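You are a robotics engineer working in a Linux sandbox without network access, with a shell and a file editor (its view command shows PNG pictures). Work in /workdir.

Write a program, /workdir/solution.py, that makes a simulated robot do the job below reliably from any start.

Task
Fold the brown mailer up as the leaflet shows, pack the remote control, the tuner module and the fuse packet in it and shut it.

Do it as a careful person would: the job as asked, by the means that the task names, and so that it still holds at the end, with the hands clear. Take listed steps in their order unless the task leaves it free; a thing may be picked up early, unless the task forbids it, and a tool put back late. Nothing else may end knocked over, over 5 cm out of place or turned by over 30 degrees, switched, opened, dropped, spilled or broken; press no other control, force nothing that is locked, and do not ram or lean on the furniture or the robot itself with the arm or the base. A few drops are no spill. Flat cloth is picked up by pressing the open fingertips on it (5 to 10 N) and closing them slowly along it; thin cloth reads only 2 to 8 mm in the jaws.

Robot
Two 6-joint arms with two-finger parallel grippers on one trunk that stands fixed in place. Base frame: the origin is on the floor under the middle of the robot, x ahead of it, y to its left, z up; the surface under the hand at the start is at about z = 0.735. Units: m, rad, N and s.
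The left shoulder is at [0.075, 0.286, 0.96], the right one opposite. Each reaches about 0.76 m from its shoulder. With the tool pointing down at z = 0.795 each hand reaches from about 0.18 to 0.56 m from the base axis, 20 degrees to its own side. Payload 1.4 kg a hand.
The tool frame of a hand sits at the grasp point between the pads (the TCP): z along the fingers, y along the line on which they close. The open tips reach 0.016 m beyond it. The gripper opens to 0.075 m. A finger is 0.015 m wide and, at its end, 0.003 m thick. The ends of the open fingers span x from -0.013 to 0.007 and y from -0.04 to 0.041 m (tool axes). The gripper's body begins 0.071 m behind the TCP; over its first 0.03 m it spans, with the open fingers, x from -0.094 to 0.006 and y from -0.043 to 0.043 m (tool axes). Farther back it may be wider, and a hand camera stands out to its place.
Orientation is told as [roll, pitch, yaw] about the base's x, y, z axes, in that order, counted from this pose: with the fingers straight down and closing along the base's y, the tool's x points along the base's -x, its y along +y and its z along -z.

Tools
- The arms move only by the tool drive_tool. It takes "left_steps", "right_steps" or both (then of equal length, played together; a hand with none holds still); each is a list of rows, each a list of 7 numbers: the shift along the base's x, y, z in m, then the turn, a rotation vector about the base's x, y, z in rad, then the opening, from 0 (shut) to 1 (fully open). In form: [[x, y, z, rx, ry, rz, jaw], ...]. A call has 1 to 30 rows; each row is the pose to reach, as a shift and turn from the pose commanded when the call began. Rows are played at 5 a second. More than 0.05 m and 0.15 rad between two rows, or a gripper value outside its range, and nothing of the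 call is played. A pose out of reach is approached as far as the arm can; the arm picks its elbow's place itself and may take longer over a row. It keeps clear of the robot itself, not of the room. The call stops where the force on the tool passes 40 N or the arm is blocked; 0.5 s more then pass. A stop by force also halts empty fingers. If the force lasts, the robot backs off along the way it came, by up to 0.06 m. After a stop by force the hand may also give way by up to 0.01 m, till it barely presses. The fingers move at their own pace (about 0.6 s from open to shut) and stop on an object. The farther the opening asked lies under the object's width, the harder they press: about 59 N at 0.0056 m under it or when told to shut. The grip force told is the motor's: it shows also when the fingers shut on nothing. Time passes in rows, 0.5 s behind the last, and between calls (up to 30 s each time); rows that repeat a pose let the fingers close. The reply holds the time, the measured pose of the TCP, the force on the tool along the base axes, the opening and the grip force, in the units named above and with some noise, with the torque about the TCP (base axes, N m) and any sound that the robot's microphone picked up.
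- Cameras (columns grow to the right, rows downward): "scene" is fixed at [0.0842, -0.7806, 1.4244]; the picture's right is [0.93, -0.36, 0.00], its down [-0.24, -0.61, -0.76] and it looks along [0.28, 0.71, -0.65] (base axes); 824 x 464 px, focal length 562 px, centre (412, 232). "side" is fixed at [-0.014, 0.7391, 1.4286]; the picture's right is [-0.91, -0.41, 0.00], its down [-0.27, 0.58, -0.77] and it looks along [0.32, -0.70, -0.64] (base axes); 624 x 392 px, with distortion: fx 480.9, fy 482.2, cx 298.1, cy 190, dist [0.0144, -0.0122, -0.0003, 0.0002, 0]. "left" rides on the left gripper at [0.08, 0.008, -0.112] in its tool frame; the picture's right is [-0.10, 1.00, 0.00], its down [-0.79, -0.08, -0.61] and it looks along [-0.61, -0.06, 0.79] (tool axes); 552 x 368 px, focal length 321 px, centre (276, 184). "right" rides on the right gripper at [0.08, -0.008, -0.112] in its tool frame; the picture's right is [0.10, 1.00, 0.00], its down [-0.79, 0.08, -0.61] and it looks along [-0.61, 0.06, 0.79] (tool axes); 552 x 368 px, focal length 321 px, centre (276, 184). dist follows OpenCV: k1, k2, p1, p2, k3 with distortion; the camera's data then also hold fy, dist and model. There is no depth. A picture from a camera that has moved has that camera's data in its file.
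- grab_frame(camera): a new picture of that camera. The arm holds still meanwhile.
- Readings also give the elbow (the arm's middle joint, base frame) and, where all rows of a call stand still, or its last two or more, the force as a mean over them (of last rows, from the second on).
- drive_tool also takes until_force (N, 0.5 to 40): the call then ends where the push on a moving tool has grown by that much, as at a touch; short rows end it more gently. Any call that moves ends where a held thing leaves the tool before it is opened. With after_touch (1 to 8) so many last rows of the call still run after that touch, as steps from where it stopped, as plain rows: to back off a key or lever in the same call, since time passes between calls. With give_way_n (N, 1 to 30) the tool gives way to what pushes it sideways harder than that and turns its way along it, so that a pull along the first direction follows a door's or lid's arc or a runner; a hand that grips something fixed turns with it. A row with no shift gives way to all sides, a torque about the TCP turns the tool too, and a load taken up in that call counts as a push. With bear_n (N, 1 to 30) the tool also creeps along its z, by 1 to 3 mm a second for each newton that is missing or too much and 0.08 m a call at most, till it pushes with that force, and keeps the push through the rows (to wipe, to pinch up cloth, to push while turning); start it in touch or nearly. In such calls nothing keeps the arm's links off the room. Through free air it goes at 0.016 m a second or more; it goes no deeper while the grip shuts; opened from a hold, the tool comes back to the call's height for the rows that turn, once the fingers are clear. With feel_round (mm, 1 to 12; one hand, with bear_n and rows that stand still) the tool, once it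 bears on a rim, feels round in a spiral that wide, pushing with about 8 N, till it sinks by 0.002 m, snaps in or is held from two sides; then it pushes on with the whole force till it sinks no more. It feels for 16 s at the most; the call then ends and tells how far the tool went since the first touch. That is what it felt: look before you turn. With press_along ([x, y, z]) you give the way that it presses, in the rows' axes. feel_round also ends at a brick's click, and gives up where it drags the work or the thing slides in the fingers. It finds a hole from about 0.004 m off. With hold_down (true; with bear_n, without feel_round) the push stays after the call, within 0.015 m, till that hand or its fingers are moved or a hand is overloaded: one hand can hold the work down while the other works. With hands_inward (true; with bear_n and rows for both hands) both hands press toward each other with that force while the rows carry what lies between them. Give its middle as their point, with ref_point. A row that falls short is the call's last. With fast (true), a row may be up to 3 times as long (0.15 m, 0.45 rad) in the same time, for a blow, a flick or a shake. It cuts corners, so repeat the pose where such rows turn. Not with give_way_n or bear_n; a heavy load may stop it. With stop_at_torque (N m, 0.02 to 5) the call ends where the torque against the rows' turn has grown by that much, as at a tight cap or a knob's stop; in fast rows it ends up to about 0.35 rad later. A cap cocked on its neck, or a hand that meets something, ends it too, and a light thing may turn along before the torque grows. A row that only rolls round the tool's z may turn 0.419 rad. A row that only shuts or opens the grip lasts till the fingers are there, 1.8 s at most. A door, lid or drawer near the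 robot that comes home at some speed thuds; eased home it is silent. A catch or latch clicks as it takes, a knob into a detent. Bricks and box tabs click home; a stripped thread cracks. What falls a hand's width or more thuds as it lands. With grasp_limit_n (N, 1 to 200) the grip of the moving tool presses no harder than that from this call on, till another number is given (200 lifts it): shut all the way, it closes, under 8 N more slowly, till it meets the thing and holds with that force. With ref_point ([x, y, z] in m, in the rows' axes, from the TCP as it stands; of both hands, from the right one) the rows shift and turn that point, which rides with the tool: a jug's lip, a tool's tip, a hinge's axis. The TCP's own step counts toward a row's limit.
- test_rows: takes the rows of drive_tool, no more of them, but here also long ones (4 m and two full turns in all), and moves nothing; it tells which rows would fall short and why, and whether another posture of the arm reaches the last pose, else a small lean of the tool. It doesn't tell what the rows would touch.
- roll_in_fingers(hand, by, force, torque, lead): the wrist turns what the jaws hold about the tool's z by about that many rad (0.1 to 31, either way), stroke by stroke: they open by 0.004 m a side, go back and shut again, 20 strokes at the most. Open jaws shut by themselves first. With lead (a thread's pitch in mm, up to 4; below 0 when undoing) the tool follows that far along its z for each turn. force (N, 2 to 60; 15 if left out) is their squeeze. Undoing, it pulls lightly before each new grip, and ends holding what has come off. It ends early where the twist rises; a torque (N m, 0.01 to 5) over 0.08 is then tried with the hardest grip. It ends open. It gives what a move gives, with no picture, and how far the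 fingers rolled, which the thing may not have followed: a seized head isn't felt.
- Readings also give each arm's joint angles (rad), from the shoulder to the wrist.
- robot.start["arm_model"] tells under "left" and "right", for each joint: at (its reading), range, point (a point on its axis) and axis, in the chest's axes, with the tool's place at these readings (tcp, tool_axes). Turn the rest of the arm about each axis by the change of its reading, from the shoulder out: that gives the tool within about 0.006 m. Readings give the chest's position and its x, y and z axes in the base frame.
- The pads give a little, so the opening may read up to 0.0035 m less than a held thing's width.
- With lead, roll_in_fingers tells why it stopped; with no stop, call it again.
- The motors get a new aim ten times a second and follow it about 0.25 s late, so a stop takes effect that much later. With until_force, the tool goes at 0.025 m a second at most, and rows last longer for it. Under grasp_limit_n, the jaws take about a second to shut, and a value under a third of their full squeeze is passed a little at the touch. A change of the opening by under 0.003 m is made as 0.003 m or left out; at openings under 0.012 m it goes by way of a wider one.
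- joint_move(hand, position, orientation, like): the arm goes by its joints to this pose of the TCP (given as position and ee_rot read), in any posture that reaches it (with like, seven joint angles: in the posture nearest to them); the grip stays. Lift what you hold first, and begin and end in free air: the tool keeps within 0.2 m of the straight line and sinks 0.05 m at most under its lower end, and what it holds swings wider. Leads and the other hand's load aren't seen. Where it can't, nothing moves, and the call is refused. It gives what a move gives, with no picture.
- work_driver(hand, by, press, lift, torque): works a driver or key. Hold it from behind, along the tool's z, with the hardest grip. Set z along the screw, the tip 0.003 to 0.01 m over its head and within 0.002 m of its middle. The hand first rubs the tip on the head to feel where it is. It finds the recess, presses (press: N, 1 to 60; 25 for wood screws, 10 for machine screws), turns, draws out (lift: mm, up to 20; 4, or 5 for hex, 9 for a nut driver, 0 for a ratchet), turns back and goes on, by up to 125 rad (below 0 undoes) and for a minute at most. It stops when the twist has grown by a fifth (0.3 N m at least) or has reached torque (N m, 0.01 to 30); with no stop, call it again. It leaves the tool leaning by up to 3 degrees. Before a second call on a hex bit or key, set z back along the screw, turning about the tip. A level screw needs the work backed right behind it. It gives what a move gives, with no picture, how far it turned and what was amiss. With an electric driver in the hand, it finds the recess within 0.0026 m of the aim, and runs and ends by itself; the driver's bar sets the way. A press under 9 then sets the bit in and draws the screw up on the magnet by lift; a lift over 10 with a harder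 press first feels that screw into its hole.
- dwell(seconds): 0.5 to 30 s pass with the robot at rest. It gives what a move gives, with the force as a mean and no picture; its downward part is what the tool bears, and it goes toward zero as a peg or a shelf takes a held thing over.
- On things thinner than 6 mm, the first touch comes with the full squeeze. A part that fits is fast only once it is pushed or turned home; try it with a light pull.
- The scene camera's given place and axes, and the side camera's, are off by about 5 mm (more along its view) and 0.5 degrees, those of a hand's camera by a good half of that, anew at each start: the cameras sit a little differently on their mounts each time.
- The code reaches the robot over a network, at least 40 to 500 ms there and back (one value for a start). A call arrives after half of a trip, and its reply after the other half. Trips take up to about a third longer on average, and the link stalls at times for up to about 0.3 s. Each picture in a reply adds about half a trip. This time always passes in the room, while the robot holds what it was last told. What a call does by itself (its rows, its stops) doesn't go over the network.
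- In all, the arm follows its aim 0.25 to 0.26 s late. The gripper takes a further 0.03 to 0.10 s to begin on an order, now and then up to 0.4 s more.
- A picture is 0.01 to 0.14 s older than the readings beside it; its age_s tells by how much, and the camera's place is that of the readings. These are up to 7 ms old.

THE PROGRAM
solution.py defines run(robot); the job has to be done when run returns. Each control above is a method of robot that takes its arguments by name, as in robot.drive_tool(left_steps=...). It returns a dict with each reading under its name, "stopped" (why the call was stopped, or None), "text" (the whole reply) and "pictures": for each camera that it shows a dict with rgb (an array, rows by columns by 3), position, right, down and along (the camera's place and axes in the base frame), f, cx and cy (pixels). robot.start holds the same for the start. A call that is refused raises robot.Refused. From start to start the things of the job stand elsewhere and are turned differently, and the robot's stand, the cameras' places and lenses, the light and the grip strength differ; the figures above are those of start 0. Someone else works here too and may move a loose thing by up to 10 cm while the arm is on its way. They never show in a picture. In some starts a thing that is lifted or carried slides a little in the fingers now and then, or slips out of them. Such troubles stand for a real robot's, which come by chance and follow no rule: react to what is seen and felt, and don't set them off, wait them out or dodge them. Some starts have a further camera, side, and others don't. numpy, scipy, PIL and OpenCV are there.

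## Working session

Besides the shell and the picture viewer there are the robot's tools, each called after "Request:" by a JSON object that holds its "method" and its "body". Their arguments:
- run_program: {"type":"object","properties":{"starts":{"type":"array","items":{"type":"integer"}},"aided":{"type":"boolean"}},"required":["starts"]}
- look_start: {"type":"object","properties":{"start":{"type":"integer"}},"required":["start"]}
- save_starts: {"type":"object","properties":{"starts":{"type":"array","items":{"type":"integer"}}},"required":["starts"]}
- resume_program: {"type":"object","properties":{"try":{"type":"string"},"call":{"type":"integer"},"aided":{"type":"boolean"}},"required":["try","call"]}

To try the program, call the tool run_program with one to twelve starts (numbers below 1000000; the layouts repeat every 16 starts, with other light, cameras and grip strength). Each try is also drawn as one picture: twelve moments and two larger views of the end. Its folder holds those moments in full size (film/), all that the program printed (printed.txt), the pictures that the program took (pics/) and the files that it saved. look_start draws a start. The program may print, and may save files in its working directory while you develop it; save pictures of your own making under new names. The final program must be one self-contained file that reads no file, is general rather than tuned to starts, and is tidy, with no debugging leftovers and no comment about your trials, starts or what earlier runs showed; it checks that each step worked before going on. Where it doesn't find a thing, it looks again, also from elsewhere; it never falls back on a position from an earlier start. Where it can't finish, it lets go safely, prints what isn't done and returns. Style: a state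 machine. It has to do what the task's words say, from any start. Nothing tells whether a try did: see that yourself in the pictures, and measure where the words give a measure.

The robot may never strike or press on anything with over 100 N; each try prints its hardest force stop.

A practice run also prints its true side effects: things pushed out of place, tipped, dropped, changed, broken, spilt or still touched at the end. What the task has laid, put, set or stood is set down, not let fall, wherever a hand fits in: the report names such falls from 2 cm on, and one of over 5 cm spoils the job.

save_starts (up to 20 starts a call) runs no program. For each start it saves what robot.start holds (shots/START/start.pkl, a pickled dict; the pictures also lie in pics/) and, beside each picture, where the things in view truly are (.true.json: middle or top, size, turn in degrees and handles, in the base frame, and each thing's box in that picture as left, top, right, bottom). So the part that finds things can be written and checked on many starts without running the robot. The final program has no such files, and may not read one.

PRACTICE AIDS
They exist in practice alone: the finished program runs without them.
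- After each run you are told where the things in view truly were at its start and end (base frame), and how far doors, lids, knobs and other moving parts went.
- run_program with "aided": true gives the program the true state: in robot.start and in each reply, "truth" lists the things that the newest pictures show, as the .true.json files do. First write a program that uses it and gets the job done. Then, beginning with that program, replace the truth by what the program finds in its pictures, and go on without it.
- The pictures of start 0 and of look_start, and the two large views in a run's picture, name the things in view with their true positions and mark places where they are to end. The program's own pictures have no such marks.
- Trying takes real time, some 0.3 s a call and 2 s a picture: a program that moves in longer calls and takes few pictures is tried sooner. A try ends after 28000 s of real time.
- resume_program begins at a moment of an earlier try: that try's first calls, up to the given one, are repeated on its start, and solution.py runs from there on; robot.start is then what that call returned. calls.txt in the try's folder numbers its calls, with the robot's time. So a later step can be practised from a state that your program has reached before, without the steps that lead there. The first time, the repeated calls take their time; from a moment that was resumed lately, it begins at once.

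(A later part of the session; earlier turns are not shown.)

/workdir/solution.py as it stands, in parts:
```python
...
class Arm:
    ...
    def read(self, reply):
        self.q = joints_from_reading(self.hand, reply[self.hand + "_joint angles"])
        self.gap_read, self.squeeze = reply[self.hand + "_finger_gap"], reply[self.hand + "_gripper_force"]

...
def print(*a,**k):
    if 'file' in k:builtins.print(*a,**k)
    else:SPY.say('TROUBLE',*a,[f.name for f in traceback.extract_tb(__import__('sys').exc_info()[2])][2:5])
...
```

Request:
{"method": "run_program", "body": {"starts": [340,341,344,348,351,352,353,356], "aided": true}}

```text
start 340: the program ran to its end; ended at 795 s after 447 calls; force stops 1, the hardest at 40 N; side effects: none; picture: runs/047_start340/film.png
truly, at the start (base frame, m): brown mailer middle [0.317, -0.02, 0.747], turned -90.0 degrees; remote control middle [0.407, 0.367, 0.754], turned -4.0 degrees; brown mailer inside top [0.321, -0.02, 0.749], turned -90.0 degrees; tuner module middle [0.477, -0.262, 0.754], turned 171.0 degrees; fuse packet middle [0.402, -0.429, 0.754], turned 85.0 degrees; brown mailer right outer wall middle [0.317, -0.154, 0.747], turned to 0.0 degrees (shut 90.0, open 0.0); brown mailer right wall top middle [0.317, -0.193, 0.747], turned to -0.0 degrees (shut 90.0, open 0.0); brown mailer right front ear middle [0.226, -0.14, 0.747], turned to -0.0 degrees (shut 90.0, open 0.0); brown mailer right inner wall middle [0.317, -0.231, 0.747], turned to -0.0 degrees (shut 90.0, open 0.0); brown mailer left front ear middle [0.226, 0.1, 0.747], turned to -0.0 degrees (shut 90.0, open 0.0); brown mailer left outer wall middle [0.317, 0.114, 0.747], turned to 0.0 degrees (shut 90.0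, open 0.0); brown mailer right back ear middle [0.408, -0.14, 0.747], turned to 0.0 degrees (shut 90.0, open 0.0); brown mailer left wall top middle [0.317, 0.153, 0.747], turned to -0.0 degrees (shut 90.0, open 0.0); brown mailer front wall middle [0.225, -0.02, 0.747], turned to 0.0 degrees (shut 90.0, open 0.0); brown mailer left inner wall middle [0.317, 0.191, 0.747], turned to -0.0 degrees (shut 90.0, open 0.0); brown mailer left back ear middle [0.408, 0.1, 0.747], turned to 0.0 degrees (shut 90.0, open 0.0)
truly, at the end (base frame, m): brown mailer middle [0.401, 0.002, 0.747], turned -88.0 degrees; brown mailer right wall top middle [0.404, -0.093, 0.819], turned to 89.0 degrees (shut 90.0, open 0.0); brown mailer left wall top middle [0.398, 0.097, 0.819], turned to 89.0 degrees (shut 90.0, open 0.0); brown mailer left outer wall middle [0.398, 0.101, 0.783], turned to 89.6 degrees (shut 90.0, open 0.0); brown mailer right outer wall middle [0.404, -0.096, 0.783], turned to 89.6 degrees (shut 90.0, open 0.0); brown mailer left inner wall middle [0.398, 0.093, 0.784], turned to 90.5 degrees (shut 90.0, open 0.0); brown mailer right inner wall middle [0.404, -0.089, 0.784], turned to 90.4 degrees (shut 90.0, open 0.0); brown mailer left lid wing middle [0.4, 0.087, 0.79], turned to 94.3 degrees (shut 90.0, open 0.0); brown mailer right lid wing middle [0.406, -0.083, 0.79], turned to 93.0 degrees (shut 90.0, open 0.0); brown mailer lid middle [0.401, 0.002, 0.816], turned to 91.3 degrees (shut 90.0, open 0.0); brown mailer front wall middle [0.344, 0.0, 0.783], turned to 89.3 degrees (shut 90.0, open 0.0); black work board middle [0.397, -0.02, 0.74], turned -90.0 degrees; brown mailer back wall middle [0.457, 0.004, 0.783], turned to 91.1 degrees (shut 90.0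, open 0.0)
truly, parts that move: brown mailer right outer wall turns from 90 (shut) to 0 (open) degrees: 0 at the start, 0 to 90.4 on the way, 89.6 at the end; brown mailer right wall top turns from 90 (shut) to 0 (open) degrees: -0 at the start, -0 to 90.7 on the way, 89 at the end; brown mailer right front ear turns from 90 (shut) to 0 (open) degrees: -0 at the start, -1.5 to 172 on the way, 89.5 at the end; brown mailer right inner wall turns from 90 (shut) to 0 (open) degrees: -0 at the start, -0 to 123.6 on the way, 90.4 at the end; brown mailer left front ear turns from 90 (shut) to 0 (open) degrees: -0 at the start, -1.5 to 171.3 on the way, 89.5 at the end; brown mailer left outer wall turns from 90 (shut) to 0 (open) degrees: 0 at the start, 0 to 90.3 on the way, 89.6 at the end; brown mailer right back ear turns from 90 (shut) to 0 (open) degrees: 0 at the start, 0 to 172 on the way, 89.5 at the end; brown mailer left wall top turns from 90 (shut) to 0 (open) degrees: -0 at the start, -0.1 to 90.1 on the way, 89 at the end

start 341: the program ran to its end; ended at 781 s after 387 calls; force stops 0; side effects: none; picture: runs/047_start341/film.png
truly, at the start (base frame, m): brown mailer middle [0.417, -0.02, 0.747], turned -90.0 degrees; remote control middle [0.424, 0.367, 0.754], turned -68.0 degrees; brown mailer inside top [0.421, -0.02, 0.749], turned -90.0 degrees; tuner module middle [0.599, -0.338, 0.754], turned 10.0 degrees; fuse packet middle [0.553, -0.439, 0.754], turned 62.0 degrees; brown mailer right front ear middle [0.326, -0.14, 0.747], turned to -0.0 degrees (shut 90.0, open 0.0); brown mailer right inner wall middle [0.417, -0.231, 0.747], turned to -0.0 degrees (shut 90.0, open 0.0); brown mailer right wall top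 middle [0.417, -0.193, 0.747], turned to -0.0 degrees (shut 90.0, open 0.0); brown mailer right outer wall middle [0.417, -0.154, 0.747], turned to 0.0 degrees (shut 90.0, open 0.0); brown mailer left front ear middle [0.326, 0.1, 0.747], turned to -0.0 degrees (shut 90.0, open 0.0); brown mailer front wall middle [0.325, -0.02, 0.747], turned to 0.0 degrees (shut 90.0, open 0.0); brown mailer right back ear middle [0.508, -0.14, 0.747], turned to 0.0 degrees (shut 90.0, open 0.0); brown mailer left outer wall middle [0.417, 0.114, 0.747], turned to 0.0 degrees (shut 90.0, open 0.0); brown mailer left wall top middle [0.417, 0.153, 0.747], turned to -0.0 degrees (shut 90.0, open 0.0); brown mailer left inner wall middle [0.417, 0.191, 0.747], turned to -0.0 degrees (shut 90.0, open 0.0); black work board middle [0.497, -0.02, 0.74], turned -90.0 degrees
truly, at the end (base frame, m): brown mailer right wall top middle [0.413, -0.112, 0.819], turned to 90.2 degrees (shut 90.0, open 0.0); brown mailer left wall top middle [0.41, 0.079, 0.819], turned to 88.0 degrees (shut 90.0, open 0.0); brown mailer right outer wall middle [0.413, -0.115, 0.783], turned to 89.6 degrees (shut 90.0, open 0.0); brown mailer left outer wall middle [0.41, 0.082, 0.783], turned to 89.6 degrees (shut 90.0, open 0.0); brown mailer right inner wall middle [0.413, -0.108, 0.784], turned to 89.2 degrees (shut 90.0, open 0.0); brown mailer right lid wing middle [0.415, -0.102, 0.79], turned to 94.4 degrees (shut 90.0, open 0.0); brown mailer left inner wall middle [0.411, 0.075, 0.784], turned to 91.4 degrees (shut 90.0, open 0.0); brown mailer left lid wing middle [0.412, 0.069, 0.79], turned to 92.7 degrees (shut 90.0, open 0.0); brown mailer lid middle [0.412, -0.017, 0.816], turned to 91.3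 degrees (shut 90.0, open 0.0); brown mailer front wall middle [0.355, -0.017, 0.783], turned to 89.3 degrees (shut 90.0, open 0.0); brown mailer back wall middle [0.468, -0.016, 0.783], turned to 91.1 degrees (shut 90.0, open 0.0); black work board middle [0.497, -0.02, 0.74], turned -90.0 degrees
truly, parts that move: brown mailer right front ear turns from 90 (shut) to 0 (open) degrees: -0 at the start, -1.1 to 172 on the way, 89.5 at the end; brown mailer right inner wall turns from 90 (shut) to 0 (open) degrees: -0 at the start, -0 to 124.2 on the way, 89.2 at the end; brown mailer right wall top turns from 90 (shut) to 0 (open) degrees: -0 at the start, -0 to 92.1 on the way, 90.2 at the end; brown mailer right outer wall turns from 90 (shut) to 0 (open) degrees: 0 at the start, 0 to 90.4 on the way, 89.6 at the end; brown mailer left front ear turns from 90 (shut) to 0 (open) degrees: -0 at the start, -1.1 to 172 on the way, 89.5 at the end; brown mailer front wall turns from 90 (shut) to 0 (open) degrees: 0 at the start, 0 to 134.5 on the way, 89.3 at the end; brown mailer right back ear turns from 90 (shut) to 0 (open) degrees: 0 at the start, 0 to 170.3 on the way, 89.5 at the end; brown mailer left outer wall turns from 90 (shut) to 0 (open) degrees: 0 at the start, 0 to 90.3 on the way, 89.6 at the end

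start 344: the program ran to its end; ended at 783 s after 379 calls; force stops 0; side effects: none; picture: runs/047_start344/film.png
truly, at the start (base frame, m): brown mailer middle [0.36, 0.005, 0.747], turned -90.0 degrees; remote control middle [0.419, 0.387, 0.754], turned -159.0 degrees; brown mailer inside top [0.364, 0.005, 0.749], turned -90.0 degrees; tuner module middle [0.575, -0.282, 0.754], turned 179.0 degrees; fuse packet middle [0.358, -0.346, 0.754], turned -142.0 degrees; brown mailer right front ear middle [0.271, -0.116, 0.747], turned to -0.0 degrees (shut 90.0, open 0.0); brown mailer left front ear middle [0.269, 0.124, 0.747], turned to -0.0 degrees (shut 90.0, open 0.0); brown mailer left outer wall middle [0.359, 0.139, 0.747], turned to 0.0 degrees (shut 90.0, open 0.0); brown mailer right outer wall middle [0.361, -0.129, 0.747], turned to 0.0 degrees (shut 90.0, open 0.0); brown mailer left wall top middle [0.359, 0.178, 0.747], turned to -0.0 degrees (shut 90.0, open 0.0); brown mailer right wall top middle [0.362, -0.168, 0.747], turned to -0.0 degrees (shut 90.0, open 0.0); brown mailer left inner wall middle [0.359, 0.216, 0.747], turned to -0.0 degrees (shut 90.0, open 0.0); brown mailer right inner wall middle [0.362, -0.206, 0.747], turned to -0.0 degrees (shut 90.0, open 0.0); brown mailer front wall middle [0.269, 0.004, 0.747], turned to 0.0 degrees (shut 90.0, open 0.0); brown mailer left back ear middle [0.45, 0.125, 0.747], turned to 0.0 degrees (shut 90.0, open 0.0); brown mailer right back ear middle [0.452, -0.115, 0.747], turned to 0.0 degrees (shut 90.0, open 0.0)
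truly, at the end (base frame, m): brown mailer middle [0.401, -0.012, 0.747], turned -90.0 degrees; brown mailer left wall top middle [0.402, 0.083, 0.819], turned to 89.5 degrees (shut 90.0, open 0.0); brown mailer right wall top middle [0.401, -0.107, 0.819], turned to 87.9 degrees (shut 90.0, open 0.0); brown mailer left outer wall middle [0.402, 0.087, 0.783], turned to 89.6 degrees (shut 90.0, open 0.0); brown mailer right outer wall middle [0.401, -0.11, 0.783], turned to 89.6 degrees (shut 90.0, open 0.0); brown mailer left lid wing middle [0.404, 0.074, 0.79], turned to 92.0 degrees (shut 90.0, open 0.0); brown mailer left inner wall middle [0.402, 0.08, 0.784], turned to 89.9 degrees (shut 90.0, open 0.0); brown mailer right inner wall middle [0.401, -0.103, 0.784], turned to 91.5 degrees (shut 90.0, open 0.0); brown mailer right lid wing middle [0.403, -0.097, 0.79], turned to 93.8 degrees (shut 90.0, open 0.0); brown mailer lid middle [0.402, -0.012, 0.816], turned to 91.3 degrees (shut 90.0, open 0.0); brown mailer front wall middle [0.345, -0.011, 0.783], turned to 89.3 degrees (shut 90.0, open 0.0); brown mailer tuck flap middle [0.348, -0.011, 0.782], turned to 88.3 degrees (shut 90.0, open 0.0); brown mailer back wall middle [0.457, -0.012, 0.783], turned to 91.1 degrees (shut 90.0, open 0.0); black work board middle [0.441, 0.005, 0.74], turned -90.0 degrees
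truly, parts that move: brown mailer right front ear turns from 90 (shut) to 0 (open) degrees: -0 at the start, -1.7 to 172 on the way, 89.5 at the end; brown mailer left front ear turns from 90 (shut) to 0 (open) degrees: -0 at the start, -1.7 to 172 on the way, 89.5 at the end; brown mailer left outer wall turns from 90 (shut) to 0 (open) degrees: 0 at the start, 0 to 90.4 on the way, 89.6 at the end; brown mailer right outer wall turns from 90 (shut) to 0 (open) degrees: 0 at the start, 0 to 90.4 on the way, 89.6 at the end; brown mailer left wall top turns from 90 (shut) to 0 (open) degrees: -0 at the start, -0 to 91 on the way, 89.5 at the end; brown mailer right wall top turns from 90 (shut) to 0 (open) degrees: -0 at the start, -0 to 89.8 on the way, 87.9 at the end; brown mailer left inner wall turns from 90 (shut) to 0 (open) degrees: -0 at the start, -0 to 124.6 on the way, 89.9 at the end; brown mailer right inner wall turns from 90 (shut) to 0 (open) degrees: -0 at the start, -0 to 124.2 on the way, 91.5 at the end

start 348: the program ran to its end; ended at 1028 s after 509 calls; force stops 0; side effects: none; picture: runs/047_start348/film.png
truly, at the start (base frame, m): brown mailer middle [0.367, -0.02, 0.747], turned -90.0 degrees; remote control middle [0.41, 0.402, 0.754], turned 123.0 degrees; brown mailer inside top [0.371, -0.02, 0.749], turned -90.0 degrees; tuner module middle [0.517, -0.24, 0.754], turned 100.0 degrees; fuse packet middle [0.377, -0.439, 0.754], turned -29.0 degrees; brown mailer left front ear middle [0.276, 0.1, 0.747], turned to -0.0 degrees (shut 90.0, open 0.0); brown mailer front wall middle [0.275, -0.02, 0.747], turned to 0.0 degrees (shut 90.0, open 0.0); brown mailer left outer wall middle [0.367, 0.114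, 0.747], turned to 0.0 degrees (shut 90.0, open 0.0); brown mailer left wall top middle [0.367, 0.153, 0.747], turned to -0.0 degrees (shut 90.0, open 0.0); brown mailer left inner wall middle [0.367, 0.191, 0.747], turned to -0.0 degrees (shut 90.0, open 0.0); brown mailer right front ear middle [0.276, -0.14, 0.747], turned to -0.0 degrees (shut 90.0, open 0.0); brown mailer right wall top middle [0.367, -0.193, 0.747], turned to -0.0 degrees (shut 90.0, open 0.0); brown mailer right outer wall middle [0.367, -0.154, 0.747], turned to 0.0 degrees (shut 90.0, open 0.0); brown mailer right inner wall middle [0.367, -0.231, 0.747], turned to -0.0 degrees (shut 90.0, open 0.0); brown mailer left back ear middle [0.458, 0.1, 0.747], turned to 0.0 degrees (shut 90.0, open 0.0); black work board middle [0.447, -0.02, 0.74], turned -90.0 degrees
truly, at the end (base frame, m): brown mailer middle [0.4, 0.007, 0.747], turned -89.0 degrees; brown mailer right wall top middle [0.402, -0.088, 0.818], turned to 90.5 degrees (shut 90.0, open 0.0); brown mailer left wall top middle [0.397, 0.102, 0.819], turned to 88.8 degrees (shut 90.0, open 0.0); brown mailer right outer wall middle [0.402, -0.091, 0.783], turned to 89.6 degrees (shut 90.0, open 0.0); brown mailer right inner wall middle [0.402, -0.084, 0.783], turned to 88.9 degrees (shut 90.0, open 0.0); brown mailer left outer wall middle [0.397, 0.106, 0.783], turned to 89.6 degrees (shut 90.0, open 0.0); brown mailer right lid wing middle [0.403, -0.078, 0.79], turned to 93.6 degrees (shut 90.0, open 0.0); brown mailer left inner wall middle [0.398, 0.099, 0.784], turned to 90.7 degrees (shut 90.0, open 0.0); brown mailer lid middle [0.4, 0.007, 0.816], turned to 91.3 degrees (shut 90.0, open 0.0); brown mailer front wall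 middle [0.343, 0.006, 0.783], turned to 89.3 degrees (shut 90.0, open 0.0); brown mailer back wall middle [0.456, 0.009, 0.783], turned to 91.1 degrees (shut 90.0, open 0.0); black work board middle [0.447, -0.02, 0.74], turned -90.0 degrees
truly, parts that move: brown mailer left front ear turns from 90 (shut) to 0 (open) degrees: -0 at the start, -1.7 to 171.2 on the way, 89.5 at the end; brown mailer front wall turns from 90 (shut) to 0 (open) degrees: 0 at the start, 0 to 135.3 on the way, 89.3 at the end; brown mailer left outer wall turns from 90 (shut) to 0 (open) degrees: 0 at the start, 0 to 90.4 on the way, 89.6 at the end; brown mailer left wall top turns from 90 (shut) to 0 (open) degrees: -0 at the start, -0 to 89.7 on the way, 88.8 at the end; brown mailer left inner wall turns from 90 (shut) to 0 (open) degrees: -0 at the start, -0 to 124 on the way, 90.7 at the end; brown mailer right front ear turns from 90 (shut) to 0 (open) degrees: -0 at the start, -1.7 to 172 on the way, 89.5 at the end; brown mailer right wall top turns from 90 (shut) to 0 (open) degrees: -0 at the start, -0 to 92 on the way, 90.5 at the end; brown mailer right outer wall turns from 90 (shut) to 0 (open) degrees: 0 at the start, 0 to 90.3 on the way, 89.6 at the end

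start 351: the program ran to its end; ended at 694 s after 407 calls; force stops 0; side effects: none; picture: runs/047_start351/film.png
truly, at the start (base frame, m): brown mailer middle [0.412, 0.04, 0.747], turned -89.0 degrees; remote control middle [0.466, 0.417, 0.754], turned 109.0 degrees; brown mailer inside top [0.416, 0.04, 0.749], turned -89.0 degrees; tuner module middle [0.615, -0.301, 0.754], turned -157.0 degrees; fuse packet middle [0.444, -0.306, 0.754], turned -99.0 degrees; brown mailer front wall middle [0.32, 0.039, 0.747], turned to 0.0 degrees (shut 90.0, open 0.0); brown mailer left front ear middle [0.32, 0.159, 0.747], turned to -0.0 degrees (shut 90.0, open 0.0); brown mailer left outer wall middle [0.41, 0.174, 0.747], turned to 0.0 degrees (shut 90.0, open 0.0); brown mailer right front ear middle [0.322, -0.081, 0.747], turned to -0.0 degrees (shut 90.0, open 0.0); brown mailer left wall top middle [0.41, 0.213, 0.747], turned to -0.0 degrees (shut 90.0, open 0.0); black work board middle [0.492, 0.041, 0.74], turned -89.0 degrees; brown mailer back wall middle [0.504, 0.041, 0.747], turned to -0.0 degrees (shut 90.0, open 0.0); brown mailer left inner wall middle [0.409, 0.251, 0.747], turned to -0.0 degrees (shut 90.0, open 0.0); brown mailer right outer wall middle [0.413, -0.094, 0.747], turned to 0.0 degrees (shut 90.0, open 0.0); brown mailer left back ear middle [0.501, 0.161, 0.747], turned to 0.0 degrees (shut 90.0, open 0.0); brown mailer right wall top middle [0.413, -0.133, 0.747], turned to -0.0 degrees (shut 90.0, open 0.0)
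truly, at the end (base frame, m): brown mailer middle [0.415, 0.007, 0.747], turned -90.0 degrees; brown mailer left wall top middle [0.414, 0.102, 0.819], turned to 89.5 degrees (shut 90.0, open 0.0); brown mailer right wall top middle [0.415, -0.088, 0.819], turned to 88.3 degrees (shut 90.0, open 0.0); brown mailer left outer wall middle [0.414, 0.105, 0.783], turned to 89.6 degrees (shut 90.0, open 0.0); brown mailer left lid wing middle [0.416, 0.093, 0.79], turned to 90.8 degrees (shut 90.0, open 0.0); brown mailer left inner wall middle [0.414, 0.098, 0.784], turned to 89.9 degrees (shut 90.0, open 0.0); brown mailer right outer wall middle [0.415, -0.092, 0.783], turned to 89.6 degrees (shut 90.0, open 0.0); brown mailer right inner wall middle [0.415, -0.085, 0.784], turned to 91.1 degrees (shut 90.0, open 0.0); brown mailer lid middle [0.415, 0.007, 0.816], turned to 91.3 degrees (shut 90.0, open 0.0); brown mailer front wall middle [0.358, 0.007, 0.783], turned to 89.3 degrees (shut 90.0, open 0.0); brown mailer back wall middle [0.47, 0.007, 0.783], turned to 91.0 degrees (shut 90.0, open 0.0); black work board middle [0.492, 0.04, 0.74], turned -89.0 degrees
truly, parts that move: brown mailer front wall turns from 90 (shut) to 0 (open) degrees: 0 at the start, 0 to 134 on the way, 89.3 at the end; brown mailer left front ear turns from 90 (shut) to 0 (open) degrees: -0 at the start, -1.4 to 172 on the way, 89.5 at the end; brown mailer left outer wall turns from 90 (shut) to 0 (open) degrees: 0 at the start, 0 to 90.4 on the way, 89.6 at the end; brown mailer right front ear turns from 90 (shut) to 0 (open) degrees: -0 at the start, -1.4 to 172 on the way, 89.5 at the end; brown mailer left wall top turns from 90 (shut) to 0 (open) degrees: -0 at the start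, -0 to 90.9 on the way, 89.5 at the end; brown mailer back wall turns from 90 (shut) to 0 (open) degrees: -0 at the start, -0.2 to 91.1 on the way, 91 at the end; brown mailer left inner wall turns from 90 (shut) to 0 (open) degrees: -0 at the start, -0 to 123.8 on the way, 89.9 at the end; brown mailer right outer wall turns from 90 (shut) to 0 (open) degrees: 0 at the start, -0.1 to 90.4 on the way, 89.6 at the end

start 352: the program ran to its end; ended at 833 s after 521 calls; force stops 0; side effects: none; picture: runs/047_start352/film.png
truly, at the start (base frame, m): brown mailer middle [0.317, -0.02, 0.747], turned -90.0 degrees; remote control middle [0.418, 0.393, 0.754], turned 67.0 degrees; brown mailer inside top [0.321, -0.02, 0.749], turned -90.0 degrees; tuner module middle [0.506, -0.393, 0.754], turned 96.0 degrees; fuse packet middle [0.272, -0.408, 0.754], turned -114.0 degrees; brown mailer right inner wall middle [0.317, -0.231, 0.747], turned to -0.0 degrees (shut 90.0, open 0.0); brown mailer right wall top middle [0.317, -0.193, 0.747], turned to -0.0 degrees (shut 90.0, open 0.0); brown mailer left front ear middle [0.226, 0.1, 0.747], turned to -0.0 degrees (shut 90.0, open 0.0); brown mailer front wall middle [0.225, -0.02, 0.747], turned to 0.0 degrees (shut 90.0, open 0.0); brown mailer left outer wall middle [0.317, 0.114, 0.747], turned to 0.0 degrees (shut 90.0, open 0.0); brown mailer right outer wall middle [0.317, -0.154, 0.747], turned to 0.0 degrees (shut 90.0, open 0.0); brown mailer left wall top middle [0.317, 0.153, 0.747], turned to -0.0 degrees (shut 90.0, open 0.0); brown mailer right front ear middle [0.226, -0.14, 0.747], turned to -0.0 degrees (shut 90.0, open 0.0); brown mailer right back ear middle [0.408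, -0.14, 0.747], turned to 0.0 degrees (shut 90.0, open 0.0); brown mailer left back ear middle [0.408, 0.1, 0.747], turned to 0.0 degrees (shut 90.0, open 0.0); black work board middle [0.397, -0.02, 0.74], turned -90.0 degrees
truly, at the end (base frame, m): brown mailer middle [0.397, 0.001, 0.747], turned -89.0 degrees; brown mailer right wall top middle [0.398, -0.094, 0.819], turned to 89.8 degrees (shut 90.0, open 0.0); brown mailer left wall top middle [0.396, 0.096, 0.819], turned to 88.4 degrees (shut 90.0, open 0.0); brown mailer right outer wall middle [0.398, -0.097, 0.783], turned to 89.6 degrees (shut 90.0, open 0.0); brown mailer left outer wall middle [0.395, 0.1, 0.783], turned to 89.6 degrees (shut 90.0, open 0.0); brown mailer right inner wall middle [0.398, -0.09, 0.784], turned to 89.6 degrees (shut 90.0, open 0.0); brown mailer right lid wing middle [0.4, -0.084, 0.79], turned to 93.4 degrees (shut 90.0, open 0.0); brown mailer left inner wall middle [0.396, 0.093, 0.784], turned to 91.0 degrees (shut 90.0, open 0.0); brown mailer lid middle [0.397, 0.001, 0.816], turned to 91.3 degrees (shut 90.0, open 0.0); brown mailer front wall middle [0.34, 0.0, 0.783], turned to 89.3 degrees (shut 90.0, open 0.0); black work board middle [0.397, -0.02, 0.74], turned -90.0 degrees; brown mailer back wall middle [0.453, 0.002, 0.783], turned to 91.1 degrees (shut 90.0, open 0.0)
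truly, parts that move: brown mailer right inner wall turns from 90 (shut) to 0 (open) degrees: -0 at the start, -0 to 125.2 on the way, 89.6 at the end; brown mailer right wall top turns from 90 (shut) to 0 (open) degrees: -0 at the start, -0.1 to 91.8 on the way, 89.8 at the end; brown mailer left front ear turns from 90 (shut) to 0 (open) degrees: -0 at the start, -1.1 to 172 on the way, 89.5 at the end; brown mailer front wall turns from 90 (shut) to 0 (open) degrees: 0 at the start, 0 to 134.7 on the way, 89.3 at the end; brown mailer left outer wall turns from 90 (shut) to 0 (open) degrees: 0 at the start, 0 to 90.4 on the way, 89.6 at the end; brown mailer right outer wall turns from 90 (shut) to 0 (open) degrees: 0 at the start, 0 to 90.4 on the way, 89.6 at the end; brown mailer left wall top turns from 90 (shut) to 0 (open) degrees: -0 at the start, -0.1 to 90.3 on the way, 88.4 at the end; brown mailer right front ear turns from 90 (shut) to 0 (open) degrees: -0 at the start, -1.1 to 172 on the way, 89.5 at the end

start 353: the program ran to its end; ended at 738 s after 417 calls; force stops 0; side effects: none; picture: runs/047_start353/film.png
truly, at the start (base frame, m): brown mailer middle [0.409, -0.105, 0.747], turned -90.0 degrees; remote control middle [0.395, 0.272, 0.754], turned 8.0 degrees; brown mailer inside top [0.413, -0.105, 0.749], turned -90.0 degrees; tuner module middle [0.574, -0.333, 0.754], turned -23.0 degrees; fuse packet middle [0.409, -0.456, 0.754], turned 109.0 degrees; brown mailer right front ear middle [0.318, -0.224, 0.747], turned to -0.0 degrees (shut 90.0, open 0.0); brown mailer left front ear middle [0.319, 0.016, 0.747], turned to -0.0 degrees (shut 90.0, open 0.0); brown mailer right outer wall middle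 [0.408, -0.239, 0.747], turned to 0.0 degrees (shut 90.0, open 0.0); brown mailer right wall top middle [0.408, -0.278, 0.747], turned to -0.0 degrees (shut 90.0, open 0.0); brown mailer front wall middle [0.317, -0.104, 0.747], turned to 0.0 degrees (shut 90.0, open 0.0); brown mailer right inner wall middle [0.408, -0.316, 0.747], turned to -0.0 degrees (shut 90.0, open 0.0); brown mailer left outer wall middle [0.409, 0.029, 0.747], turned to 0.0 degrees (shut 90.0, open 0.0); brown mailer left wall top middle [0.409, 0.068, 0.747], turned to -0.0 degrees (shut 90.0, open 0.0); brown mailer left inner wall middle [0.41, 0.106, 0.747], turned to -0.0 degrees (shut 90.0, open 0.0); brown mailer right back ear middle [0.499, -0.225, 0.747], turned to 0.0 degrees (shut 90.0, open 0.0); brown mailer left back ear middle [0.5, 0.015, 0.747], turned to 0.0 degrees (shut 90.0, open 0.0)
truly, at the end (base frame, m): brown mailer middle [0.396, -0.009, 0.747], turned -89.0 degrees; brown mailer right wall top middle [0.397, -0.104, 0.819], turned to 89.0 degrees (shut 90.0, open 0.0); brown mailer left wall top middle [0.395, 0.086, 0.819], turned to 87.9 degrees (shut 90.0, open 0.0); brown mailer right outer wall middle [0.397, -0.108, 0.783], turned to 89.6 degrees (shut 90.0, open 0.0); brown mailer left outer wall middle [0.395, 0.089, 0.783], turned to 89.6 degrees (shut 90.0, open 0.0); brown mailer right inner wall middle [0.397, -0.101, 0.784], turned to 90.4 degrees (shut 90.0, open 0.0); brown mailer left inner wall middle [0.395, 0.082, 0.784], turned to 91.5 degrees (shut 90.0, open 0.0); brown mailer left lid wing middle [0.397, 0.077, 0.79], turned to 92.8 degrees (shut 90.0, open 0.0); brown mailer lid middle [0.396, -0.009, 0.816], turned to 91.3 degrees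 (shut 90.0, open 0.0); brown mailer front wall middle [0.339, -0.01, 0.783], turned to 89.3 degrees (shut 90.0, open 0.0); black work board middle [0.489, -0.105, 0.74], turned -90.0 degrees; brown mailer back wall middle [0.452, -0.009, 0.783], turned to 91.1 degrees (shut 90.0, open 0.0)
truly, parts that move: brown mailer right front ear turns from 90 (shut) to 0 (open) degrees: -0 at the start, -1.9 to 172 on the way, 89.5 at the end; brown mailer left front ear turns from 90 (shut) to 0 (open) degrees: -0 at the start, -1.9 to 172 on the way, 89.5 at the end; brown mailer right outer wall turns from 90 (shut) to 0 (open) degrees: 0 at the start, 0 to 90.4 on the way, 89.6 at the end; brown mailer right wall top turns from 90 (shut) to 0 (open) degrees: -0 at the start, -0 to 91.5 on the way, 89 at the end; brown mailer front wall turns from 90 (shut) to 0 (open) degrees: 0 at the start, 0 to 135.5 on the way, 89.3 at the end; brown mailer right inner wall turns from 90 (shut) to 0 (open) degrees: -0 at the start, -0 to 123.7 on the way, 90.4 at the end; brown mailer left outer wall turns from 90 (shut) to 0 (open) degrees: 0 at the start, -0.1 to 90.4 on the way, 89.6 at the end; brown mailer left wall top turns from 90 (shut) to 0 (open) degrees: -0 at the start, -0 to 90.7 on the way, 87.9 at the end

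start 356: the program ran to its end; ended at 928 s after 475 calls; force stops 0; side effects: none; picture: runs/047_start356/film.png
truly, at the start (base frame, m): brown mailer middle [0.317, -0.02, 0.747], turned -90.0 degrees; remote control middle [0.407, 0.367, 0.754], turned -4.0 degrees; brown mailer inside top [0.321, -0.02, 0.749], turned -90.0 degrees; tuner module middle [0.477, -0.262, 0.754], turned 171.0 degrees; fuse packet middle [0.402, -0.429, 0.754], turned 85.0 degrees; brown mailer right wall top middle [0.317, -0.193, 0.747], turned to -0.0 degrees (shut 90.0, open 0.0); brown mailer right inner wall middle [0.317, -0.231, 0.747], turned to -0.0 degrees (shut 90.0, open 0.0); brown mailer right outer wall middle [0.317, -0.154, 0.747], turned to 0.0 degrees (shut 90.0, open 0.0); brown mailer left front ear middle [0.226, 0.1, 0.747], turned to -0.0 degrees (shut 90.0, open 0.0); brown mailer front wall middle [0.225, -0.02, 0.747], turned to 0.0 degrees (shut 90.0, open 0.0); brown mailer left outer wall middle [0.317, 0.114, 0.747], turned to 0.0 degrees (shut 90.0, open 0.0); brown mailer right back ear middle [0.408, -0.14, 0.747], turned to 0.0 degrees (shut 90.0, open 0.0); brown mailer left wall top middle [0.317, 0.153, 0.747], turned to -0.0 degrees (shut 90.0, open 0.0); brown mailer right front ear middle [0.226, -0.14, 0.747], turned to -0.0 degrees (shut 90.0, open 0.0); brown mailer left back ear middle [0.408, 0.1, 0.747], turned to 0.0 degrees (shut 90.0, open 0.0); brown mailer left inner wall middle [0.317, 0.191, 0.747], turned to -0.0 degrees (shut 90.0, open 0.0)
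truly, at the end (base frame, m): brown mailer middle [0.407, 0.013, 0.747], turned -90.0 degrees; brown mailer left wall top middle [0.407, 0.108, 0.819], turned to 88.8 degrees (shut 90.0, open 0.0); brown mailer right wall top middle [0.408, -0.083, 0.819], turned to 89.0 degrees (shut 90.0, open 0.0); brown mailer left outer wall middle [0.407, 0.111, 0.783], turned to 89.6 degrees (shut 90.0, open 0.0); brown mailer right outer wall middle [0.408, -0.086, 0.783], turned to 89.6 degrees (shut 90.0, open 0.0); brown mailer left inner wall middle [0.407, 0.104, 0.784], turned to 90.6 degrees (shut 90.0, open 0.0); brown mailer left lid wing middle [0.408, 0.098, 0.79], turned to 94.3 degrees (shut 90.0, open 0.0); brown mailer right inner wall middle [0.408, -0.079, 0.784], turned to 90.4 degrees (shut 90.0, open 0.0); brown mailer right lid wing middle [0.41, -0.073, 0.79], turned to 93.4 degrees (shut 90.0, open 0.0); brown mailer lid middle [0.408, 0.013, 0.816], turned to 91.2 degrees (shut 90.0, open 0.0); brown mailer front wall middle [0.351, 0.012, 0.783], turned to 89.3 degrees (shut 90.0, open 0.0); black work board middle [0.397, -0.02, 0.74], turned -90.0 degrees; brown mailer back wall middle [0.463, 0.013, 0.783], turned to 91.0 degrees (shut 90.0, open 0.0)
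truly, parts that move: brown mailer right wall top turns from 90 (shut) to 0 (open) degrees: -0 at the start, -0.1 to 90.8 on the way, 89 at the end; brown mailer right inner wall turns from 90 (shut) to 0 (open) degrees: -0 at the start, -0 to 123.4 on the way, 90.4 at the end; brown mailer right outer wall turns from 90 (shut) to 0 (open) degrees: 0 at the start, 0 to 90.4 on the way, 89.6 at the end; brown mailer left front ear turns from 90 (shut) to 0 (open) degrees: -0 at the start, -1.6 to 172 on the way, 89.5 at the end; brown mailer front wall turns from 90 (shut) to 0 (open) degrees: 0 at the start, 0 to 135.4 on the way, 89.3 at the end; brown mailer left outer wall turns from 90 (shut) to 0 (open) degrees: 0 at the start, 0 to 90.4 on the way, 89.6 at the end; brown mailer right back ear turns from 90 (shut) to 0 (open) degrees: 0 at the start, 0 to 172 on the way, 89.5 at the end; brown mailer left wall top turns from 90 (shut) to 0 (open) degrees: -0 at the start, -0 to 90.4 on the way, 88.8 at the end
```

```bash
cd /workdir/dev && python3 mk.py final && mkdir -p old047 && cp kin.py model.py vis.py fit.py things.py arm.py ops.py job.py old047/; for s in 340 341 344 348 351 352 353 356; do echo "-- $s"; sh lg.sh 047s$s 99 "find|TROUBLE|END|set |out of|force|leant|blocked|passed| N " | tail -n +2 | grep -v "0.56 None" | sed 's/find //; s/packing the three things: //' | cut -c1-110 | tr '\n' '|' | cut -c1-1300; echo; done
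```

```text
-- 340
264 ! row 2 (right hand):  40 N |445 set remo (418,377,754) yaw -177 tilt 180|475 set tune (572,-269,754) yaw 42 tilt 0|504 set fuse (465,-363,766) yaw 9 tilt 90|506 remo 0.56 (-2,0)0 at(10,373)|514 remo 0.11 (-4,4)0 at(8,377)|540 remo 0.07 (-1,0)1 at(7,4)|540 tune 0.56 (2,-3)0 at(169,-276)|550 tune 0.11 (3,-7)0 at(171,-280)|578 tune 0.07 (0,9)-2 at(5,-3)|606 fuse/edge 0.56 (-1,4)23 at(60,-363)|617 fuse/edge 0.11 (-4,-3)14 at(57,-370)|631 fuse 0.56 (-1,4)2 at(32,-370)|641 fuse 0.11 (-5,-2)0 at(28,-375)|669 fuse 0.07 (-1,2)-2 at(3,-6)|795 END done|

-- 341
484 remo 0.56 (-2,-3)0 at(1,378)|495 remo 0.11 (-7,-0)0 at(-5,381)|526 remo 0.07 (1,-1)1 at(5,-4)|526 tune 0.56 (-1,-2)1 at(243,-319)|537 tune 0.11 (-2,-7)1 at(242,-323)|552 tune 0.56 (-1,-3)0 at(174,-326)|561 tune 0.11 (-1,-7)0 at(173,-329)|591 tune 0.07 (0,-7)0 at(5,-9)|591 fuse 0.56 (-1,5)-1 at(135,-421)|604 fuse 0.11 (-3,-4)1 at(133,-430)|635 fuse 0.07 (-1,-2)1 at(5,-5)|781 END done|

-- 344
470 remo 0.56 (0,-2)0 at(9,399)|479 remo 0.11 (-3,3)0 at(6,405)|508 remo 0.07 (-2,-2)0 at(4,-0)|508 tune 0.56 (-4,5)-0 at(239,-263)|524 tune 0.11 (-6,3)-0 at(237,-265)|544 tune 0.56 (-4,5)-1 at(163,-264)|556 tune 0.11 (-4,2)-1 at(163,-267)|591 tune 0.07 (-3,-3)-2 at(3,-7)|591 fuse 0.56 (-1,5)-0 at(-50,-327)|605 fuse 0.11 (-7,-1)-0 at(-57,-334)|637 fuse 0.07 (-3,-1)-4 at(4,-1)|783 END done|

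-- 348
493 set remo (525,344,754) yaw 130 tilt 0|524 set tune (602,-282,769) yaw -58 tilt 90|554 set fuse (499,-332,754) yaw -151 tilt 0|558 remo 0.56 (-1,-3)0 at(113,332)|570 remo 0.11 (-3,1)0 at(111,336)|577 TROUBLE the remote control is not squarely in the jaws ['pack', 'pick', 'check_held']|595 remo 0.56 (-1,-3)0 at(167,298)|607 remo 0.11 None|607 remo 0.13 (-1,0)2 at(167,301)|641 remo 0.07 None|687 tune/edge 0.56 (82,199)80 at(276,-94)|705 tune/edge 0.11 (80,109)-20 at(266,-108)|717 tune/edge 0.11 (110,134)-61 at(296,-83)|720 tune/edge 0.11 None|720 tune/edge 0.13 (116,81)-17 at(302,-136)|747 tune 0.56 (2,-4)0 at(188,-221)|761 tune 0.11 (2,-5)0 at(188,-222)|788 tune 0.56 (2,-4)0 at(151,-276)|802 tune 0.11 (2,-5)0 at(151,-277)|834 tune 0.07 (-2,8)-8 at(-0,4)|834 fuse 0.56 (-8,28)8 at(84,-314)|848 fuse 0.11 (-2,-0)1 at(89,-342)|851 fuse 0.11 (-3,-1)1 at(89,-342)|883 fuse 0.07 (-2,5)-3 at(3,4)|1027 END done|

-- 351
433 remo 0.56 (3,-2)-1 at(46,412)|441 remo 0.11 (1,3)-1 at(44,418)|467 remo 0.07 (-0,0)-1 at(6,4)|467 tune 0.56 (-6,3)-0 at(241,-278)|474 tune 0.11 (-5,2)-0 at(241,-279)|488 tune 0.56 (-6,4)0 at(175,-305)|495 tune 0.11 (-4,4)-2 at(178,-306)|519 tune 0.07 (-0,8)-0 at(5,-0)|519 fuse 0.56 (-2,11)-14 at(22,-298)|528 fuse 0.11 (-5,-0)-2 at(20,-309)|553 fuse 0.07 (-0,2)0 at(5,-0)|694 END done|

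-- 352
415 set remo (475,346,754) yaw 143 tilt 0|443 set tune (593,-287,769) yaw -63 tilt 90|471 set fuse (468,-347,766) yaw -173 tilt 90|473 remo 0.56 (-0,-2)-0 at(69,341)|482 remo 0.11 (-5,0)-0 at(65,343)|495 TROUBLE the remote control is not squarely in the jaws ['pack', 'carry_in', 'check_held']|508 remo 0.56 (-1,-2)0 at(64,341)|518 remo 0.11 (-6,0)0 at(59,344)|545 remo 0.07 (-1,-1)1 at(8,3)|569 tune/edge 0.56 (-1,-3)-74 at(190,-293)|576 tune/edge 0.11 (1,-4)-72 at(192,-294)|593 tune 0.56 (-2,-3)-0 at(161,-306)|604 tune 0.11 (1,-7)-0 at(163,-310)|631 tune 0.07 (-2,8)0 at(0,0)|654 fuse/edge 0.56 (-1,2)16 at(65,-348)|664 fuse/edge 0.11 (-5,-2)10 at(61,-353)|678 fuse 0.56 (-1,4)2 at(37,-352)|687 fuse 0.11 (-6,-2)0 at(32,-358)|713 fuse 0.07 (-1,1)-2 at(5,-0)|833 END done|

-- 353
474 remo 0.56 (-3,-0)1 at(-11,279)|481 remo 0.11 (-4,-1)1 at(-12,278)|505 remo 0.07 (1,-4)2 at(7,-4)|505 tune 0.56 (-2,-4)0 at(250,-363)|518 tune 0.11 (-1,-6)0 at(251,-366)|538 tune 0.56 (-2,-4)0 at(188,-339)|552 tune 0.11 (-1,-6)0 at(189,-341)|584 tune 0.07 (1,1)1 at(2,-12)|584 fuse 0.56 (2,3)0 at(9,-446)|592 fuse 0.11 (-2,-3)0 at(5,-451)|617 fuse 0.07 (-1,-5)2 at(5,-9)|738 END done|

-- 356
481 set remo (535,358,754) yaw -42 tilt 0|512 set tune (569,-250,754) yaw 52 tilt 0|542 set fuse (474,-342,766) yaw -53 tilt 90|546 remo 0.56 (-2,-0)2 at(121,343)|556 remo 0.11 (-4,3)0 at(119,346)|588 remo 0.07 (-2,1)-0 at(6,3)|588 tune 0.56 (2,-2)0 at(161,-267)|600 tune 0.11 (4,-7)0 at(163,-272)|607 TROUBLE the tuner module is not squarely in the jaws ['pack', 'pick', 'check_held']|623 tune 0.56 (2,-2)-3 at(124,-189)|634 tune 0.11 (1,-6)0 at(123,-193)|650 tune 0.56 (2,-2)0 at(79,-245)|661 tune 0.11 (2,-5)0 at(79,-248)|691 tune 0.07 (-0,7)0 at(3,-5)|724 fuse/edge 0.56 (-0,2)13 at(63,-355)|735 fuse/edge 0.11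 (-3,-3)7 at(60,-360)|750 fuse 0.56 (-1,3)2 at(34,-361)|761 fuse 0.11 (-4,-1)0 at(31,-365)|791 fuse 0.07 (0,2)0 at(4,-5)|927 END done|
```

```bash
cd /workdir && md5sum solution.py && wc -l solution.py && awk 'length>120' solution.py; python3 -m pyflakes solution.py 2>&1 | head -5; grep -n "open(\|pickle\|truth\|imwrite\|^import\|^from" solution.py; grep -n "#" solution.py | cut -c1-120; python3 - <<'E'
import re,ast
s=open('/workdir/solution.py').read();t=ast.parse(s)
names=[n.name for n in ast.walk(t) if isinstance(n,(ast.FunctionDef,ast.ClassDef))]+[x.id for n in t.body if isinstance(n,ast.Assign) for x in ast.walk(n.targets[0]) if isinstance(x,ast.Name)]
print('unused',[n for n in names if len(re.findall(r'\b%s\b'%n,s))<2])
E
```

```text
a2e4fee10b6f2fd68469f9c1526c10e3  solution.py
1926 solution.py
python3.13: No module named pyflakes
6:import re
7:from itertools import product
9:import cv2
10:import numpy as np
11:from scipy.ndimage import gaussian_filter1d
12:from scipy.optimize import least_squares
13:from scipy.spatial.transform import Rotation as Rot
1703:    def reopen(self, hand, back):
1882:                    self.reopen(self.near, min(more + 0.7 * self.angles["lid"], 45))
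15:# ---------------------------------------------------------------- the arms' geometry
117:# ---------------------------------------------------------------- the mailer's panels
164:# ---------------------------------------------------------------- pictures of the flat blank
348:# ---------------------------------------------------------------- pictures of the mailer as it is folded
553:# ---------------------------------------------------------------- pictures of the things to pack
611:# ---------------------------------------------------------------- the arms
954:# ---------------------------------------------------------------- the hands' work
1720:# ---------------------------------------------------------------- the state machine
unused ['run']
```

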